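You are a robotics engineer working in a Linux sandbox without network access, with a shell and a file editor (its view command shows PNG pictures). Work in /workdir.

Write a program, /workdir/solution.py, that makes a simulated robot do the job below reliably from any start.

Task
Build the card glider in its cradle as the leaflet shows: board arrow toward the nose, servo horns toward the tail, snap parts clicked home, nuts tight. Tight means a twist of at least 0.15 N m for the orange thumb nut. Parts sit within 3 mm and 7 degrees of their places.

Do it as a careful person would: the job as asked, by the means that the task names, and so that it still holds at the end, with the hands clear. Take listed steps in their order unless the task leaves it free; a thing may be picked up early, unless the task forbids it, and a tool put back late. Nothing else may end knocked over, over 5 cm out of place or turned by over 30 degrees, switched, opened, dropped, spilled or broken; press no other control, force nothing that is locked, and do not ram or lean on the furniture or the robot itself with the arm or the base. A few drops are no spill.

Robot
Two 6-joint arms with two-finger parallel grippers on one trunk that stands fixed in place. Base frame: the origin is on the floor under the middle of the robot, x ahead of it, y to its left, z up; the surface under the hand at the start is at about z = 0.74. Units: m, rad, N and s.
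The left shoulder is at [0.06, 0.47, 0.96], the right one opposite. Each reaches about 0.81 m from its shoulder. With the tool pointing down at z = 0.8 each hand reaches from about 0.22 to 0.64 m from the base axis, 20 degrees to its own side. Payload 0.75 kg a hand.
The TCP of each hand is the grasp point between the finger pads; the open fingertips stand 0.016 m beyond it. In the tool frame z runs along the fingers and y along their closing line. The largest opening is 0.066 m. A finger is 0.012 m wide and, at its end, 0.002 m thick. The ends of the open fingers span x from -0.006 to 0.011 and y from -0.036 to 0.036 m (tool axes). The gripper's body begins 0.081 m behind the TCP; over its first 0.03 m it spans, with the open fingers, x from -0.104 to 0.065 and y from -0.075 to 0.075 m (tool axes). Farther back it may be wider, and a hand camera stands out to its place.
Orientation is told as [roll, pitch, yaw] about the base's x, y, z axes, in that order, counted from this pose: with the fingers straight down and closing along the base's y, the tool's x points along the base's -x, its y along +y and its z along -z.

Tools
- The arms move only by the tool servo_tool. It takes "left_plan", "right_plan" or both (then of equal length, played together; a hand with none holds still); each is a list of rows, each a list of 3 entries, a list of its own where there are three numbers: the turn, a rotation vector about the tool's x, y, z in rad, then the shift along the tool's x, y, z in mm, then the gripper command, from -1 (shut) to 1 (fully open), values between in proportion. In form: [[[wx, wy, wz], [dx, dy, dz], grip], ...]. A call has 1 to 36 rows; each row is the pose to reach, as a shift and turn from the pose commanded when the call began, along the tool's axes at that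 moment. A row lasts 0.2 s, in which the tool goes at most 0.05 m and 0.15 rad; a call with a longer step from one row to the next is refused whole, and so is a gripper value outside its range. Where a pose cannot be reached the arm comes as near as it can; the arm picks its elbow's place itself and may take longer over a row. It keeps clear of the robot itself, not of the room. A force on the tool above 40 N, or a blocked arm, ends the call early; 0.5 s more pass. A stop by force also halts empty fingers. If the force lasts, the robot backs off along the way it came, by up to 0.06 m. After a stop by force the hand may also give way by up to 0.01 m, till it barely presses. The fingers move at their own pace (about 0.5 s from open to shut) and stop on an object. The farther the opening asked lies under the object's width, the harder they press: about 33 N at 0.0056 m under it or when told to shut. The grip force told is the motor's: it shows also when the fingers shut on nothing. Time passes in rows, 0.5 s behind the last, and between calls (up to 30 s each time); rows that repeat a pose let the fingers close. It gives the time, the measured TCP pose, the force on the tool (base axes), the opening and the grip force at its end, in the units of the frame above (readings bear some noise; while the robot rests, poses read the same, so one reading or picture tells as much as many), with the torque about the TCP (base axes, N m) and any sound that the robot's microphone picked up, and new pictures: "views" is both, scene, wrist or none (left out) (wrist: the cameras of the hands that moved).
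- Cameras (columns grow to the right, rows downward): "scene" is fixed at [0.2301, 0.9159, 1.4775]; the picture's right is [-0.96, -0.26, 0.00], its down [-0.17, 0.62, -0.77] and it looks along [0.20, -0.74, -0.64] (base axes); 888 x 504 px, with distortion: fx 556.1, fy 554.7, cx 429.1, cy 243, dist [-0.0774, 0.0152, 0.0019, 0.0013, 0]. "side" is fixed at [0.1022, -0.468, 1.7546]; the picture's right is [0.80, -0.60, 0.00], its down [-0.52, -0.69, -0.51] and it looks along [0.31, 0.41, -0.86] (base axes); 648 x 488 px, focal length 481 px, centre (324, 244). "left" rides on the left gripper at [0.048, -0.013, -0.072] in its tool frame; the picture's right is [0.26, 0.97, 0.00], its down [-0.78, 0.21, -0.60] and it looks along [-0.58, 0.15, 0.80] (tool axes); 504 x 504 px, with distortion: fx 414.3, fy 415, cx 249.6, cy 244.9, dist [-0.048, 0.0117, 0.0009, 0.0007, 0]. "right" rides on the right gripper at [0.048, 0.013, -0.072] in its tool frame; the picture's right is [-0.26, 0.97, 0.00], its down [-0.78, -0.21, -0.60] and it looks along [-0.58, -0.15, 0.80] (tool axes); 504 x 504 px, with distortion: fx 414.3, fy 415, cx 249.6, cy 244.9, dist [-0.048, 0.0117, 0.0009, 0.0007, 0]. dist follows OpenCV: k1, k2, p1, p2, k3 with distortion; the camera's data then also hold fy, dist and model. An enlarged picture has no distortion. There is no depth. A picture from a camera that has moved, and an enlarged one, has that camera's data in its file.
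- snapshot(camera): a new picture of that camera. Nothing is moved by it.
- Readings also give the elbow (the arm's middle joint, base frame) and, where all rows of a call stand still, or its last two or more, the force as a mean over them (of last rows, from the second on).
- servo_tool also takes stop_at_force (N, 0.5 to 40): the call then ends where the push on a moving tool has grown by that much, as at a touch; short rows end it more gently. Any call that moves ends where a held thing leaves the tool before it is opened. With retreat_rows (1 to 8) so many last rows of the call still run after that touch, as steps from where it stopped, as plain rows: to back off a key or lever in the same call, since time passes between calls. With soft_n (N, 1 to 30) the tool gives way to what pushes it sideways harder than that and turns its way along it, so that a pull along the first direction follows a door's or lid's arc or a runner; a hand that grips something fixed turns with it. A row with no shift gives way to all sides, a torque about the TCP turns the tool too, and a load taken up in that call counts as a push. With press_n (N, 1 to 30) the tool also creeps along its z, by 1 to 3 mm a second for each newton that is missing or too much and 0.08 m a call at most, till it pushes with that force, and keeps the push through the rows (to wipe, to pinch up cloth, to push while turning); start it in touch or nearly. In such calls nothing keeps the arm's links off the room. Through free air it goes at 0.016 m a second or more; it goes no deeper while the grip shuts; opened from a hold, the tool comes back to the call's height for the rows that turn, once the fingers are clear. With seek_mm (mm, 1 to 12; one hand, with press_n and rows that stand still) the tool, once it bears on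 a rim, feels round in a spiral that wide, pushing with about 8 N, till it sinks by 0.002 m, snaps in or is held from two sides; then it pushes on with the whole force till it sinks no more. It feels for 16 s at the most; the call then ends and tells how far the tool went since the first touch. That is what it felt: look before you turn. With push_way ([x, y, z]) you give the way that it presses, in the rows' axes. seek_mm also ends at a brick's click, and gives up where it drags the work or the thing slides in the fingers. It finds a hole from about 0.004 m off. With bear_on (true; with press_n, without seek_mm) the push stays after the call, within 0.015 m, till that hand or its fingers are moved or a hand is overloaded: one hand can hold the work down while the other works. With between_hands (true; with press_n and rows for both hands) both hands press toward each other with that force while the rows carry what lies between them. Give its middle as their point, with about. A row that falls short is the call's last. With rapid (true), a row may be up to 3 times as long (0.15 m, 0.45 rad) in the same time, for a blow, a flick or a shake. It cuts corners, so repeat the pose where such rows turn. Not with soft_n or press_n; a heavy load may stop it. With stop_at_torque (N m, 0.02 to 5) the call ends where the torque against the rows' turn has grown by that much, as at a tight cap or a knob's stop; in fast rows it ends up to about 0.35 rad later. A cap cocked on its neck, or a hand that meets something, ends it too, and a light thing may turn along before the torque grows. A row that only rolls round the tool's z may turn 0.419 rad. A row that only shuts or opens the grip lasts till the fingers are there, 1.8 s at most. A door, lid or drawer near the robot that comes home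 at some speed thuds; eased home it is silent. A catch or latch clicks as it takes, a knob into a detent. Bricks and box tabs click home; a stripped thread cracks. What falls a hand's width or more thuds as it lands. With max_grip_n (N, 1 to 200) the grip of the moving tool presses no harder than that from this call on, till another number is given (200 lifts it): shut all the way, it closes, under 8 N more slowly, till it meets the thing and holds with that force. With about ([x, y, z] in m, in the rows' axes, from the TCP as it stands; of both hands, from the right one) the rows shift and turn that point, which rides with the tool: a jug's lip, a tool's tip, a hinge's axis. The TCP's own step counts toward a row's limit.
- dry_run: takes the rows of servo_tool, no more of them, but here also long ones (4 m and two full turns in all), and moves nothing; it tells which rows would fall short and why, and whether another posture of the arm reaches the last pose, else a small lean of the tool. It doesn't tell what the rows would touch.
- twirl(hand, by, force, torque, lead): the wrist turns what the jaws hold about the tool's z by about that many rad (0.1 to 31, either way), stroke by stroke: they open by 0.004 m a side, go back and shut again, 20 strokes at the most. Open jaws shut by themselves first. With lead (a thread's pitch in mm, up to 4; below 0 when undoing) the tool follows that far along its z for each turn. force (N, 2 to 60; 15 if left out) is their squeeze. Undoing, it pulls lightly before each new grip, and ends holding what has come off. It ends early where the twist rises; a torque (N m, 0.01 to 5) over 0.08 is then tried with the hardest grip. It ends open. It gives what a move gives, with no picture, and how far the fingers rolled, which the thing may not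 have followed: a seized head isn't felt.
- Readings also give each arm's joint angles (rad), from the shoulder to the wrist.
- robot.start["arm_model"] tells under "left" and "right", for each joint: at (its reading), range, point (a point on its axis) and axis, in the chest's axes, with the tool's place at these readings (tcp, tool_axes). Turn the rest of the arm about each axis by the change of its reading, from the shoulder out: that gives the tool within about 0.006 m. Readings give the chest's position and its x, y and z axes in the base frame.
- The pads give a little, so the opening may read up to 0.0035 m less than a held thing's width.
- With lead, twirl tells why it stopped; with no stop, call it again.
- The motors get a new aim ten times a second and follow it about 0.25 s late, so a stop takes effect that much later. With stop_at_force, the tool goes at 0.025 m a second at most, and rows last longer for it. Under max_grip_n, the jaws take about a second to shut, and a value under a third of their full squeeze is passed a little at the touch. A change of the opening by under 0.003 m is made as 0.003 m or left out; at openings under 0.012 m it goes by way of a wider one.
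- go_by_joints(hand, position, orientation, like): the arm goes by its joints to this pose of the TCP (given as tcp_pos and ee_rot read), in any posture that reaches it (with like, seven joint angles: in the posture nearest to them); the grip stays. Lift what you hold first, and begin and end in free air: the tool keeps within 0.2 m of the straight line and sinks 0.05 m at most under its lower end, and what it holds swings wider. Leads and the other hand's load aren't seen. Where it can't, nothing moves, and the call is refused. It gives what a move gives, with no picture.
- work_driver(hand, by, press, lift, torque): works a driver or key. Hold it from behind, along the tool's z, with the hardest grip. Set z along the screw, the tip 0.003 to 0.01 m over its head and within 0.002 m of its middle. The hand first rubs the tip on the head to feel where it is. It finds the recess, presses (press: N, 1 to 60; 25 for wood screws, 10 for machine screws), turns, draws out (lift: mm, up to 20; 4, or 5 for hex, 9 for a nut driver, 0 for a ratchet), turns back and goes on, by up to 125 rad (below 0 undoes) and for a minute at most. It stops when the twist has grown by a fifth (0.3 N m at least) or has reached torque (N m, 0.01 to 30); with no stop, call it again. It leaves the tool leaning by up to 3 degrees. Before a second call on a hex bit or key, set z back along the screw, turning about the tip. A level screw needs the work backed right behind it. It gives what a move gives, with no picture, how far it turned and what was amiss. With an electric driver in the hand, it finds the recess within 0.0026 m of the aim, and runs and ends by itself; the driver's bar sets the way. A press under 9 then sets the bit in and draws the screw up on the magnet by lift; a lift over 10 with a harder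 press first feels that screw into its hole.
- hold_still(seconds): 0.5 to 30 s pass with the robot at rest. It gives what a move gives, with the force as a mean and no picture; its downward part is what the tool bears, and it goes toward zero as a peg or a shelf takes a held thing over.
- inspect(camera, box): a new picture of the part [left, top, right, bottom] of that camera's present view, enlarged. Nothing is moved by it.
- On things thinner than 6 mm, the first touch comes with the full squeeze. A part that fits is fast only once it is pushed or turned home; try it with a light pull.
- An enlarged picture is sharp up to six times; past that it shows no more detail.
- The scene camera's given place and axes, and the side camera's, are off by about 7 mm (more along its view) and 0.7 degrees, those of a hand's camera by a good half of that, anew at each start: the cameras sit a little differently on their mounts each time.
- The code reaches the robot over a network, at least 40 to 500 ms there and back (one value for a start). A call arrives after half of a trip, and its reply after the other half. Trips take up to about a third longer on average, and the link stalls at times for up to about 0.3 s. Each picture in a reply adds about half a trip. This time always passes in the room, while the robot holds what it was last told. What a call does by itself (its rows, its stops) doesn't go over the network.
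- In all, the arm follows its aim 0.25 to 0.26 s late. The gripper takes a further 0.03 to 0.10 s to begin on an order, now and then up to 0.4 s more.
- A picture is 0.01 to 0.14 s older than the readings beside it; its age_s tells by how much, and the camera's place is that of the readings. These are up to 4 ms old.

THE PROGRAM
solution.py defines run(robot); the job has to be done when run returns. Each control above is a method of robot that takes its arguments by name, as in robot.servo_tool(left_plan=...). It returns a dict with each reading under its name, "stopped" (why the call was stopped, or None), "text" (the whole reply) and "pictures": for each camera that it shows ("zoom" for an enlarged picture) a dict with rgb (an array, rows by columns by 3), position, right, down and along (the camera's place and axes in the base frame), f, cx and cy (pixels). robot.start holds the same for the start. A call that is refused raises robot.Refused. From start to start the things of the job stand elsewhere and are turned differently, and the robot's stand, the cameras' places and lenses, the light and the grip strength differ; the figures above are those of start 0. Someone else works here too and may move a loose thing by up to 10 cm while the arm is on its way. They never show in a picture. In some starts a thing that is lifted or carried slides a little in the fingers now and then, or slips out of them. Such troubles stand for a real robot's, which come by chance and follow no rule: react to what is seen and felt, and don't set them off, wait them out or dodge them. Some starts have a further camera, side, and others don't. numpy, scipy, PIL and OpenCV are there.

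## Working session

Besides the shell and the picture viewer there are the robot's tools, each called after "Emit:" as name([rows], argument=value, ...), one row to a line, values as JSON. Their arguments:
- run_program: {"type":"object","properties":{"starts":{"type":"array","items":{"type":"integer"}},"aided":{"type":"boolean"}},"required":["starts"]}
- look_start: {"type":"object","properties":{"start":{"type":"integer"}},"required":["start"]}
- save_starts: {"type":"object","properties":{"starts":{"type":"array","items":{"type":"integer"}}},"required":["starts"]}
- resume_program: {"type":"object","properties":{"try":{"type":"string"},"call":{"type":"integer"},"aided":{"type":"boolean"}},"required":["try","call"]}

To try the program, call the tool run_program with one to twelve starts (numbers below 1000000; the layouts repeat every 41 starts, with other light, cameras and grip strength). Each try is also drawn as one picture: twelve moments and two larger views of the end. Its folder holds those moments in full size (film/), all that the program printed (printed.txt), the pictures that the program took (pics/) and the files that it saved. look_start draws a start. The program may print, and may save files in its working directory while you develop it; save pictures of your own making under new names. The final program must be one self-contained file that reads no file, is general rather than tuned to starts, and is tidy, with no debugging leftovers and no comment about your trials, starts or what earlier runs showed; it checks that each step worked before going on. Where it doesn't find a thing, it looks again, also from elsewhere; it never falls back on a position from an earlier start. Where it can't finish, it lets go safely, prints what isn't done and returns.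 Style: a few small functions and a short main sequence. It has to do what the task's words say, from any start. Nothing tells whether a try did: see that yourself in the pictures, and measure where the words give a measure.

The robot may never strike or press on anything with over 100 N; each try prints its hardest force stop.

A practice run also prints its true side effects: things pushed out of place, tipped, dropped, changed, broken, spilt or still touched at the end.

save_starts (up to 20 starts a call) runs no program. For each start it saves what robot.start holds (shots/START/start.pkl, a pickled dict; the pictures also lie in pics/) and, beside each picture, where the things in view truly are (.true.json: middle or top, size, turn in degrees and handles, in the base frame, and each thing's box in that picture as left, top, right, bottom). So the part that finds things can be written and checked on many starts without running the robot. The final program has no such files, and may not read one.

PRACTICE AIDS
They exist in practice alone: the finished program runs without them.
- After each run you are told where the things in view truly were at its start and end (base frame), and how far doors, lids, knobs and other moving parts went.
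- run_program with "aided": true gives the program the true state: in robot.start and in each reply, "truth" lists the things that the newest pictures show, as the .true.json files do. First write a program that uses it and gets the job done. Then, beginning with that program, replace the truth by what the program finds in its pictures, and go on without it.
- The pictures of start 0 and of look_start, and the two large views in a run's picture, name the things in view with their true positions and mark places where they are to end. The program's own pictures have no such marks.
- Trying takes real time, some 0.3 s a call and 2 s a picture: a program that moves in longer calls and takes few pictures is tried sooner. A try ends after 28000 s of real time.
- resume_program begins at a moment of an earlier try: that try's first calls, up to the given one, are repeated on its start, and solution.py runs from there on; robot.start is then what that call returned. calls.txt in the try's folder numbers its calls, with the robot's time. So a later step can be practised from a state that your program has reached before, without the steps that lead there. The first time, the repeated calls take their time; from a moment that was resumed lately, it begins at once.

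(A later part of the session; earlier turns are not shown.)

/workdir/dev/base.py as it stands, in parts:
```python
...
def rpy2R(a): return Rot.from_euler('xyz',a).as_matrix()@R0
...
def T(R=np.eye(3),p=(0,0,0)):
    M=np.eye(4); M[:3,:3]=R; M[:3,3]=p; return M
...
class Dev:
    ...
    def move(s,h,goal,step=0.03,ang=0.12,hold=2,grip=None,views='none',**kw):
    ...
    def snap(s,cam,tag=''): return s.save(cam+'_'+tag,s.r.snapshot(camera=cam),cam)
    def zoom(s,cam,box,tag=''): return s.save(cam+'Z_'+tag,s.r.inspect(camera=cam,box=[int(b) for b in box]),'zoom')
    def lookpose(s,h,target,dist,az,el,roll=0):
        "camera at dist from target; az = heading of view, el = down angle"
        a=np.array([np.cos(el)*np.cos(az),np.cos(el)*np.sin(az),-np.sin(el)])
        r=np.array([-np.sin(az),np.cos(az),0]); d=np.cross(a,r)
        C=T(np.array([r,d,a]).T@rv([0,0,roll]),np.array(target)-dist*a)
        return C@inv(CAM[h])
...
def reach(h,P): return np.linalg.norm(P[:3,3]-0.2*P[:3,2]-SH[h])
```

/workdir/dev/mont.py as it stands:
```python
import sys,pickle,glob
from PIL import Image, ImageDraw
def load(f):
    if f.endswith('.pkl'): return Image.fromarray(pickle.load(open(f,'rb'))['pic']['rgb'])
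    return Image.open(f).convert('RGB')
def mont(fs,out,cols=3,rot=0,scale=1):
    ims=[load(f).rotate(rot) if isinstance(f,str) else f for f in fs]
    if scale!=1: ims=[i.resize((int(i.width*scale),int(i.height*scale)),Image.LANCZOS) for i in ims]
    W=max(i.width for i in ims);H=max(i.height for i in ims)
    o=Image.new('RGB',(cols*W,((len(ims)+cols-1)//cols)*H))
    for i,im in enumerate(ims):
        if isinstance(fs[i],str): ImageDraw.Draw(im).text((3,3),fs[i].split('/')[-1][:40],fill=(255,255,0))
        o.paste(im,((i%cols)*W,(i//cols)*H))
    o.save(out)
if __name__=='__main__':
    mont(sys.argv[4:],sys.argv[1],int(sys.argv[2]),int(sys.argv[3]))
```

View /workdir/tmp/a.png

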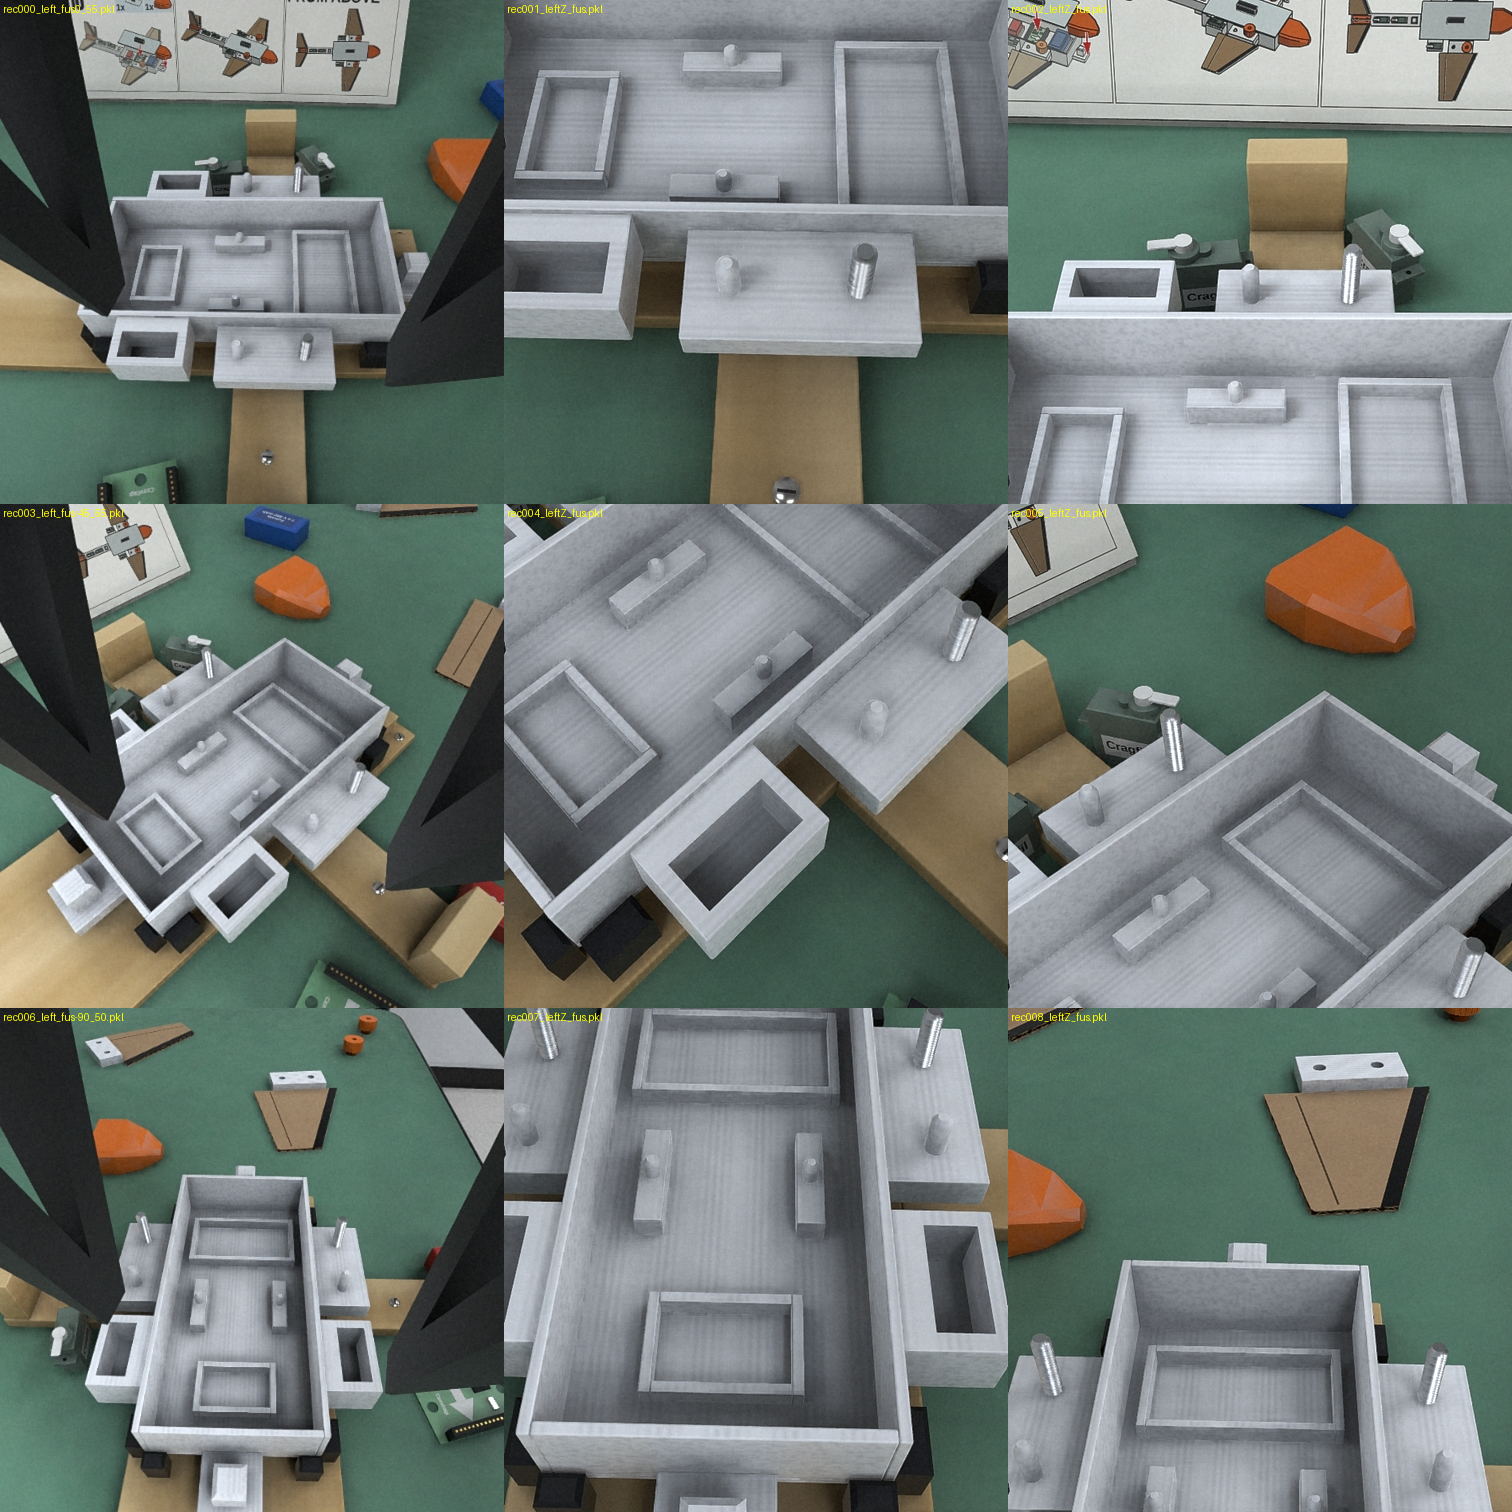

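View /workdir/tmp/b.png

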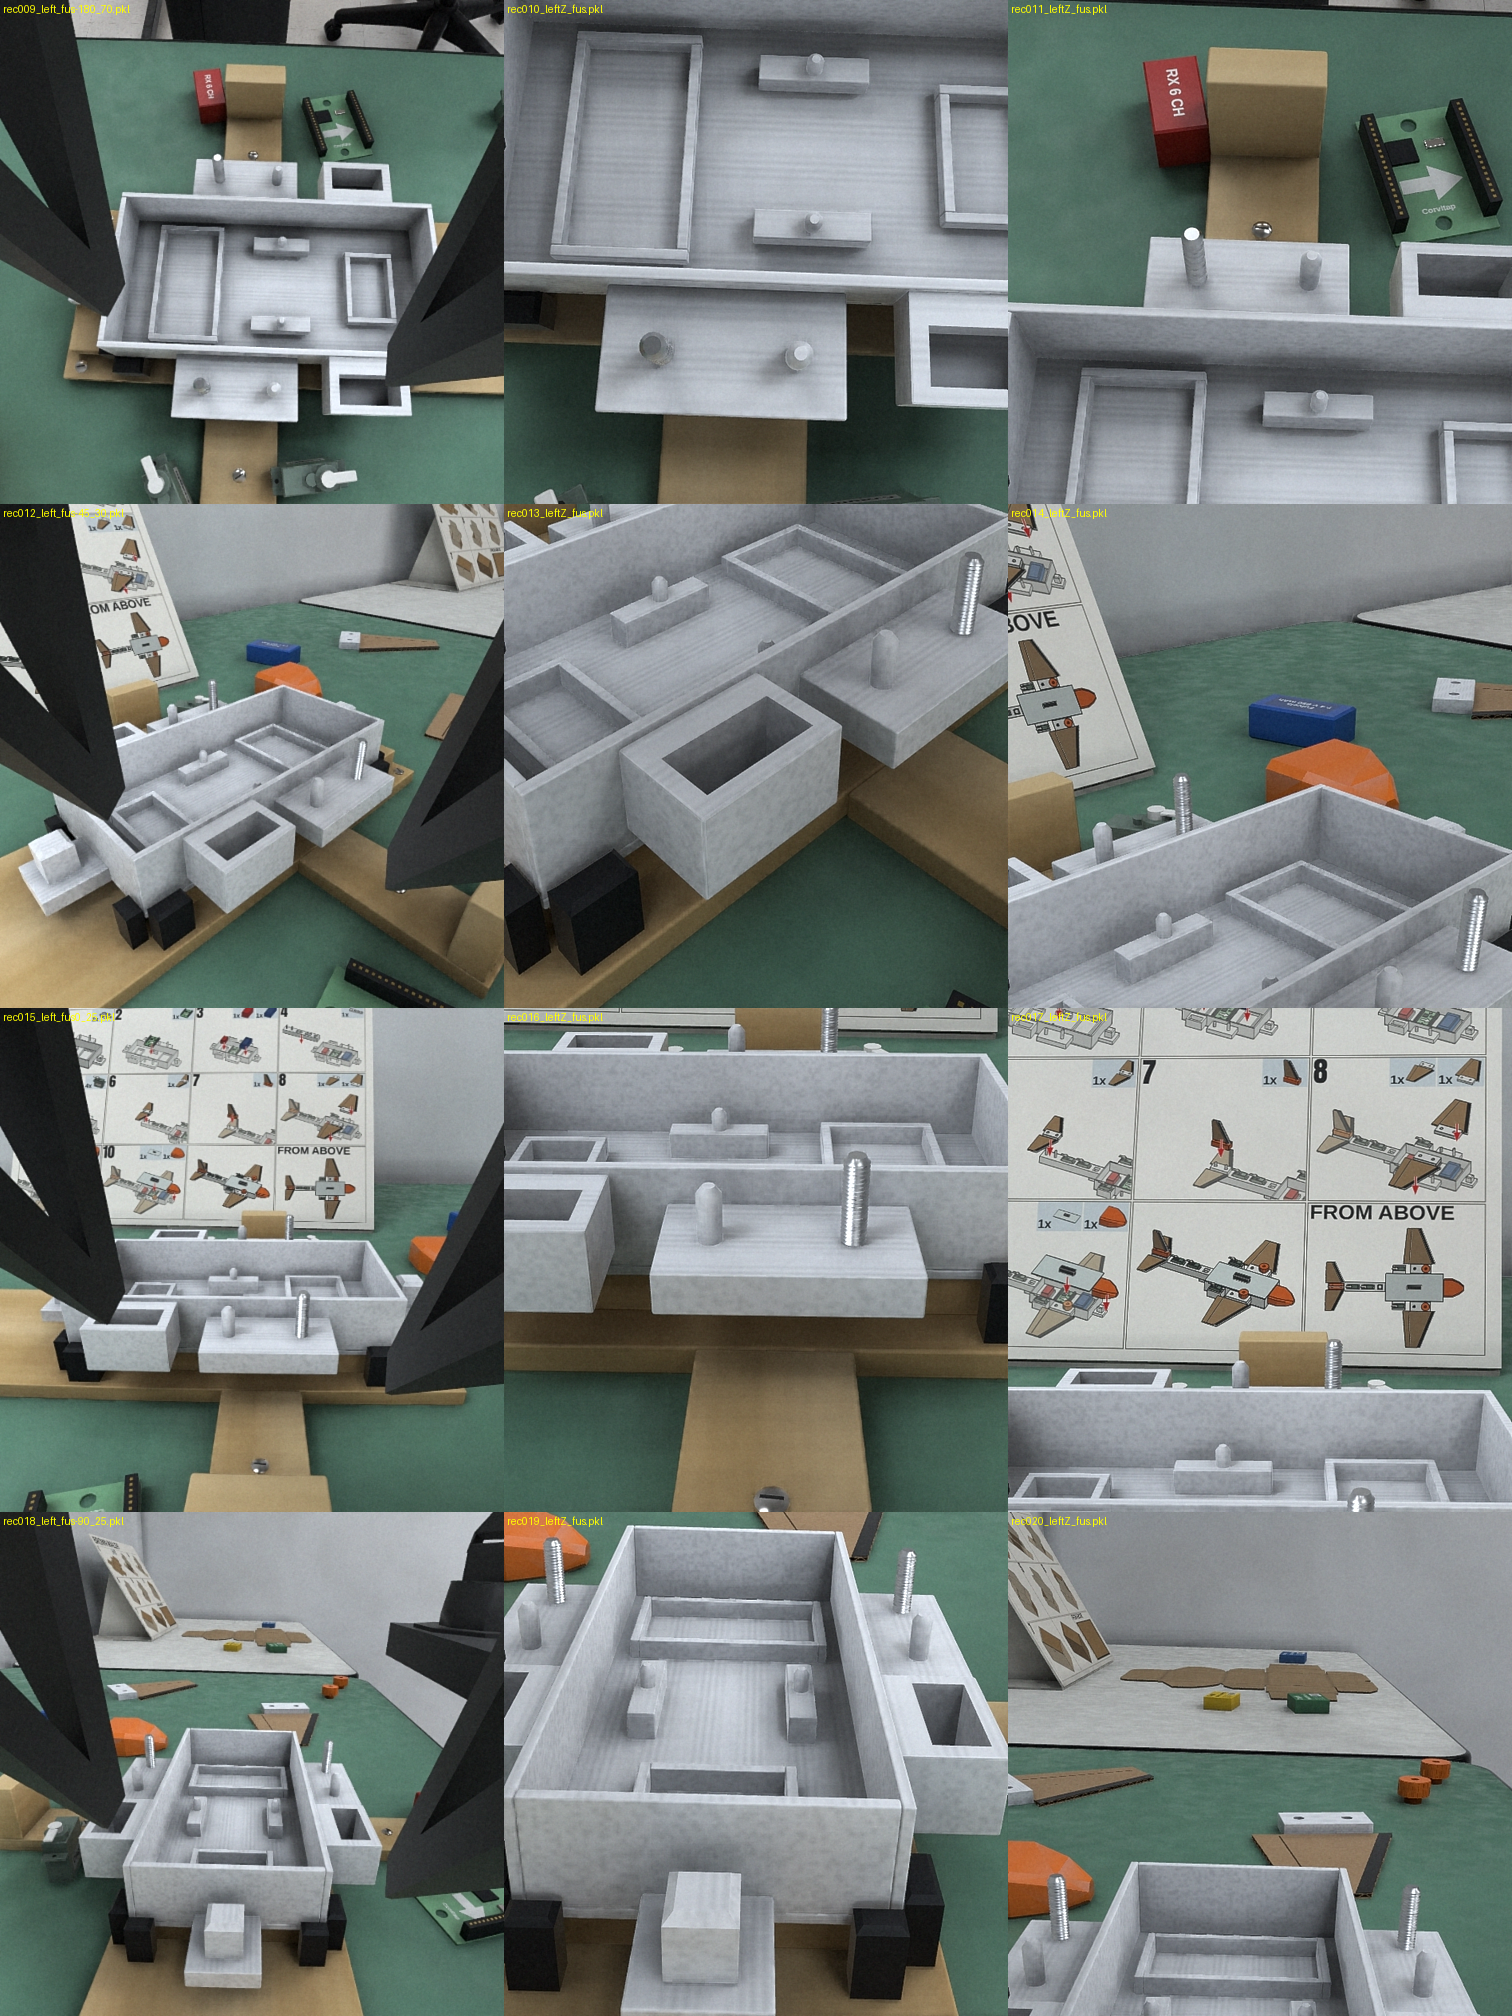

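```bash
cd /workdir; cat > solution.py <<'E'
import sys; sys.path.insert(0,'/workdir/dev')
from base import *
def run(robot):
    d=Dev(robot)
    tr=robot.start['truth']
    d.move('right',T(rpy2R([0,0,0]),[0.3,-0.35,1.05]))
    def shoot(h,name,idx,views,half):
        t=[t for t in tr if name in t['name']][idx]
        for az,el,dist in views:
            P=d.lookpose(h,t['centre'],dist,np.radians(az),np.radians(el))
            if reach(h,P)>0.6: print('skip',name,az,el); continue
            up=P.copy(); up[2,3]=max(up[2,3],0.9)
            r=d.move(h,P,step=0.04,ang=0.14)
            if r['stopped']: print(r['stopped'])
            if half>100: d.snap(h,f"{name}{az}_{el}")
            else: d.zoom(h,[250-half,245-half,250+half,245+half],f"{name}{az}_{el}")
    shoot('left','board',0,[(15,80,.22),(15,50,.22),(-75,50,.22),(-75,22,.25),(-160,50,.22)],90)
    shoot('left','servo',3,[(-5,85,.22),(-5,50,.22),(-5,22,.25),(-95,25,.25),(-140,50,.22),(85,50,.22)],70)
    shoot('left','boom',0,[(88,85,.24),(88,45,.24),(-92,45,.24),(-2,45,.24),(-92,25,.26)],150)
    shoot('left','tailplane',0,[(-12,85,.22),(-12,50,.22),(78,45,.22),(-102,30,.22)],150)
    shoot('left','fin',0,[(0,85,.22),(-45,45,.22),(45,45,.22),(135,45,.22),(-135,40,.22),(45,25,.22)],99)
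    shoot('left','hatch',0,[(0,60,.24),(48,50,.24),(-42,45,.24),(48,25,.26)],150)
    d.move('left',T(rpy2R([0,0,0]),[0.3,0.35,1.05]))
    shoot('right','right card',0,[(8,85,.22),(8,50,.22),(98,45,.22),(-82,45,.22),(98,25,.24)],150)
    shoot('right','nose',0,[(0,60,.22),(45,45,.22),(90,50,.22),(0,25,.24),(90,25,.24)],99)
    shoot('right','battery',0,[(15,50,.22),(60,40,.22),(15,25,.24)],99)
    shoot('right','left card',0,[(33,70,.22),(33,45,.22),(-57,45,.22)],150)
    shoot('right','nut',1,[(0,85,.2),(0,50,.2),(0,25,.22)],50)
    shoot('right','receiver',0,[(12,70,.22),(50,45,.22),(102,35,.22)],70)
E
```

```text
(no output)
```

Emit:
run_program(starts=[0], aided=true)

```text
start 0: the program ran to its end; ended at 151 s after 106 calls; force stops 0; side effects: none; picture: runs/006_start0/film.png
truly, at the start (base frame, m): glider battery middle [0.661, -0.182, 0.751], turned -75.0 degrees; glider receiver middle [0.31, 0.012, 0.75], turned -78.0 degrees; card tailplane middle [0.339, 0.427, 0.745], turned 78.0 degrees; glider servo middle [0.617, 0.332, 0.757], turned 27.0 degrees; glider servo middle [0.568, 0.009, 0.757], turned 29.0 degrees; glider servo middle [0.558, 0.081, 0.757], turned -82.0 degrees; glider servo middle [0.309, 0.245, 0.757], turned -95.0 degrees; left card wing middle [0.601, -0.358, 0.745], turned 123.0 degrees; right card wing middle [0.405, -0.202, 0.745], turned -172.0 degrees; glider control board middle [0.326, 0.106, 0.745], turned 105.0 degrees; glider tail boom middle [0.41, 0.332, 0.754], turned -2.0 degrees; card tail fin middle [0.489, 0.471, 0.746], turned 136.0 degrees; glider nose middle [0.567, -0.117, 0.752], turned -180.0 degrees; clear glider hatch middle [0.694, 0.473, 0.751], turned -42.0 degrees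; orange thumb nut middle [0.305, -0.414, 0.749], turned 128.0 degrees; orange thumb nut middle [0.334, -0.345, 0.749], turned 118.0 degrees
truly, at the end (base frame, m): glider battery middle [0.661, -0.182, 0.751], turned -75.0 degrees; glider receiver middle [0.31, 0.012, 0.75], turned -78.0 degrees; card tailplane middle [0.339, 0.427, 0.745], turned 78.0 degrees; glider servo middle [0.617, 0.332, 0.757], turned 27.0 degrees; glider servo middle [0.568, 0.009, 0.757], turned 29.0 degrees; glider servo middle [0.558, 0.081, 0.757], turned -82.0 degrees; glider servo middle [0.347, 0.28, 0.757], turned -100.0 degrees; left card wing middle [0.601, -0.358, 0.745], turned 123.0 degrees; right card wing middle [0.405, -0.202, 0.745], turned -172.0 degrees; glider control board middle [0.326, 0.106, 0.745], turned 105.0 degrees; glider tail boom middle [0.413, 0.355, 0.754], turned -12.0 degrees; card tail fin middle [0.489, 0.471, 0.746], turned 136.0 degrees; glider nose middle [0.567, -0.117, 0.752], turned -180.0 degrees; clear glider hatch middle [0.694, 0.473, 0.751], turned -42.0 degrees; orange thumb nut middle [0.305, -0.414, 0.749], turned 128.0 degrees; orange thumb nut middle [0.334, -0.345, 0.749], turned 118.0 degrees
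```

```bash
cd /workdir; ls runs/006_start0/*.pkl | xargs -n1 -d'\n' basename | tr '\n' ' '; python3 - <<'E'
import sys,glob; sys.path.insert(0,'dev')
from mont import mont
fs=sorted(glob.glob('runs/006_start0/rec*.pkl'))
for i,k in enumerate('abcde'):
    if fs[12*i:12*i+12]: mont(fs[12*i:12*i+12],f'tmp/{k}.png',4,180)
E
```

```text
rec000_leftZ_board15_80.pkl rec001_leftZ_board15_50.pkl rec002_leftZ_board-75_50.pkl rec003_leftZ_board-75_22.pkl rec004_leftZ_board-160_50.pkl rec005_leftZ_servo-5_85.pkl rec006_leftZ_servo-5_50.pkl rec007_leftZ_servo-5_22.pkl rec008_leftZ_servo-95_25.pkl rec009_leftZ_servo-140_50.pkl rec010_leftZ_servo85_50.pkl rec011_left_boom88_85.pkl rec012_left_boom88_45.pkl rec013_left_boom-92_45.pkl rec014_left_boom-2_45.pkl rec015_left_boom-92_25.pkl rec016_left_tailplane-12_85.pkl rec017_left_tailplane-12_50.pkl rec018_left_tailplane78_45.pkl rec019_left_tailplane-102_30.pkl rec020_leftZ_fin0_85.pkl rec021_leftZ_fin-45_45.pkl rec022_leftZ_fin45_45.pkl rec023_leftZ_fin135_45.pkl rec024_leftZ_fin-135_40.pkl rec025_leftZ_fin45_25.pkl rec026_left_hatch0_60.pkl rec027_left_hatch48_50.pkl rec028_left_hatch-42_45.pkl rec029_left_hatch48_25.pkl rec030_right_right card8_85.pkl rec031_right_right card8_50.pkl rec032_right_right card98_45.pkl rec033_right_right card-82_45.pkl rec034_right_right card98_25.pkl rec035_rightZ_nose0_60.pkl rec036_rightZ_nose45_45.pkl rec037_rightZ_nose90_50.pkl rec038_rightZ_nose0_25.pkl rec039_rightZ_nose90_25.pkl rec040_rightZ_battery15_50.pkl rec041_rightZ_battery60_40.pkl rec042_rightZ_battery15_25.pkl rec043_right_left card33_70.pkl rec044_right_left card33_45.pkl rec045_right_left card-57_45.pkl rec046_rightZ_nut0_85.pkl rec047_rightZ_nut0_50.pkl rec048_rightZ_nut0_25.pkl rec049_rightZ_receiver12_70.pkl rec050_rightZ_receiver50_45.pkl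 rec051_rightZ_receiver102_35.pkl 
```

View /workdir/tmp/a.png

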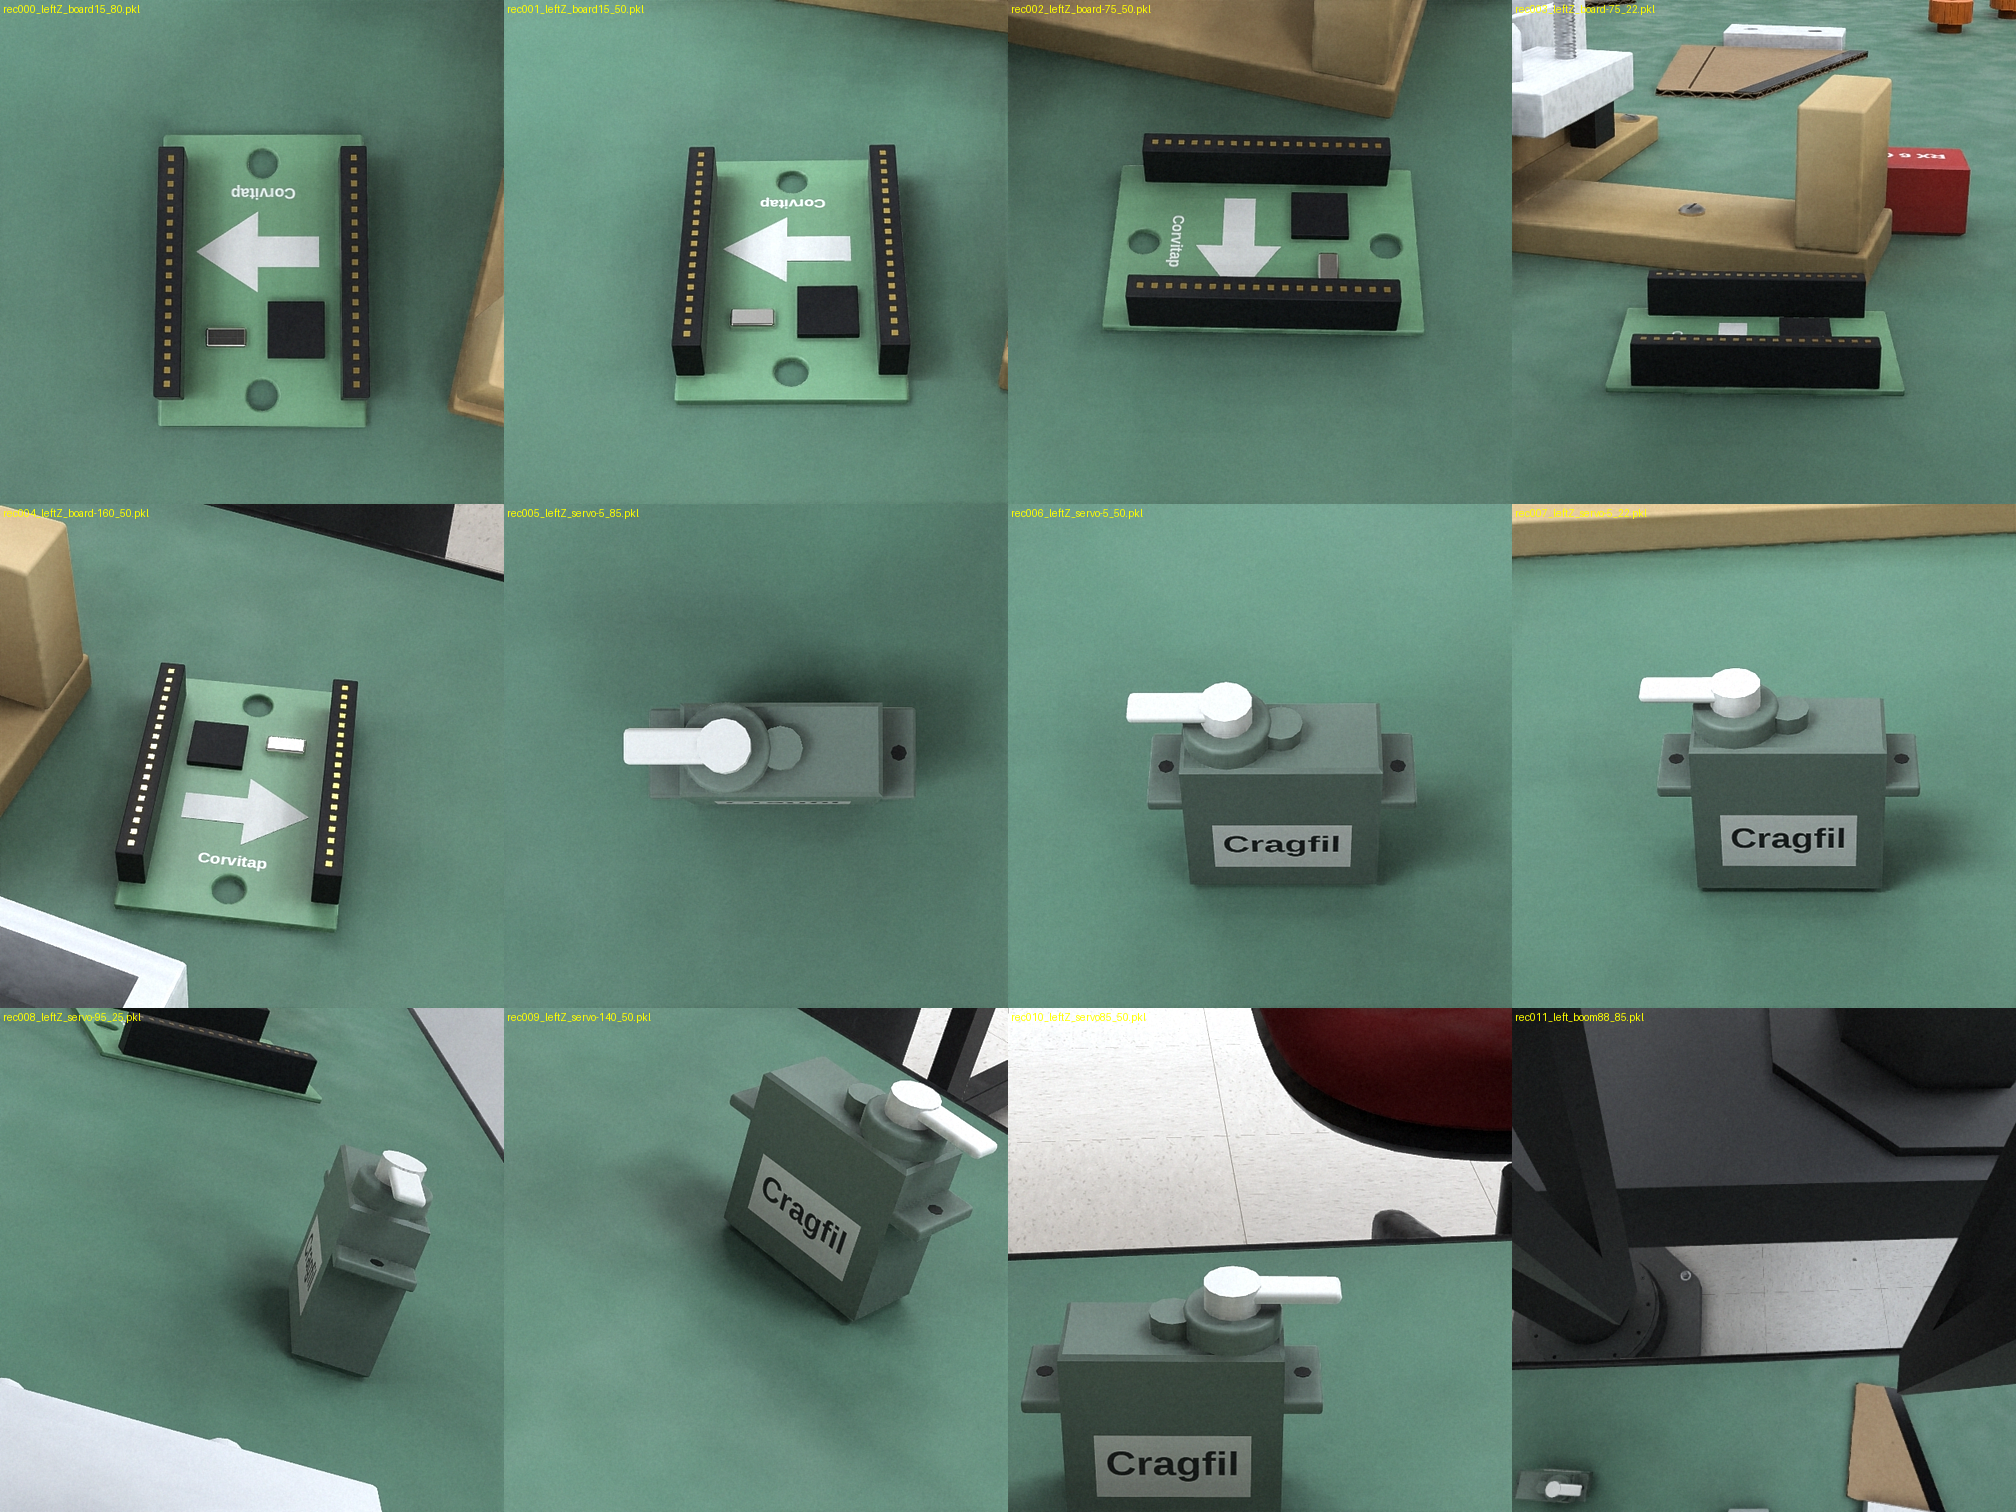

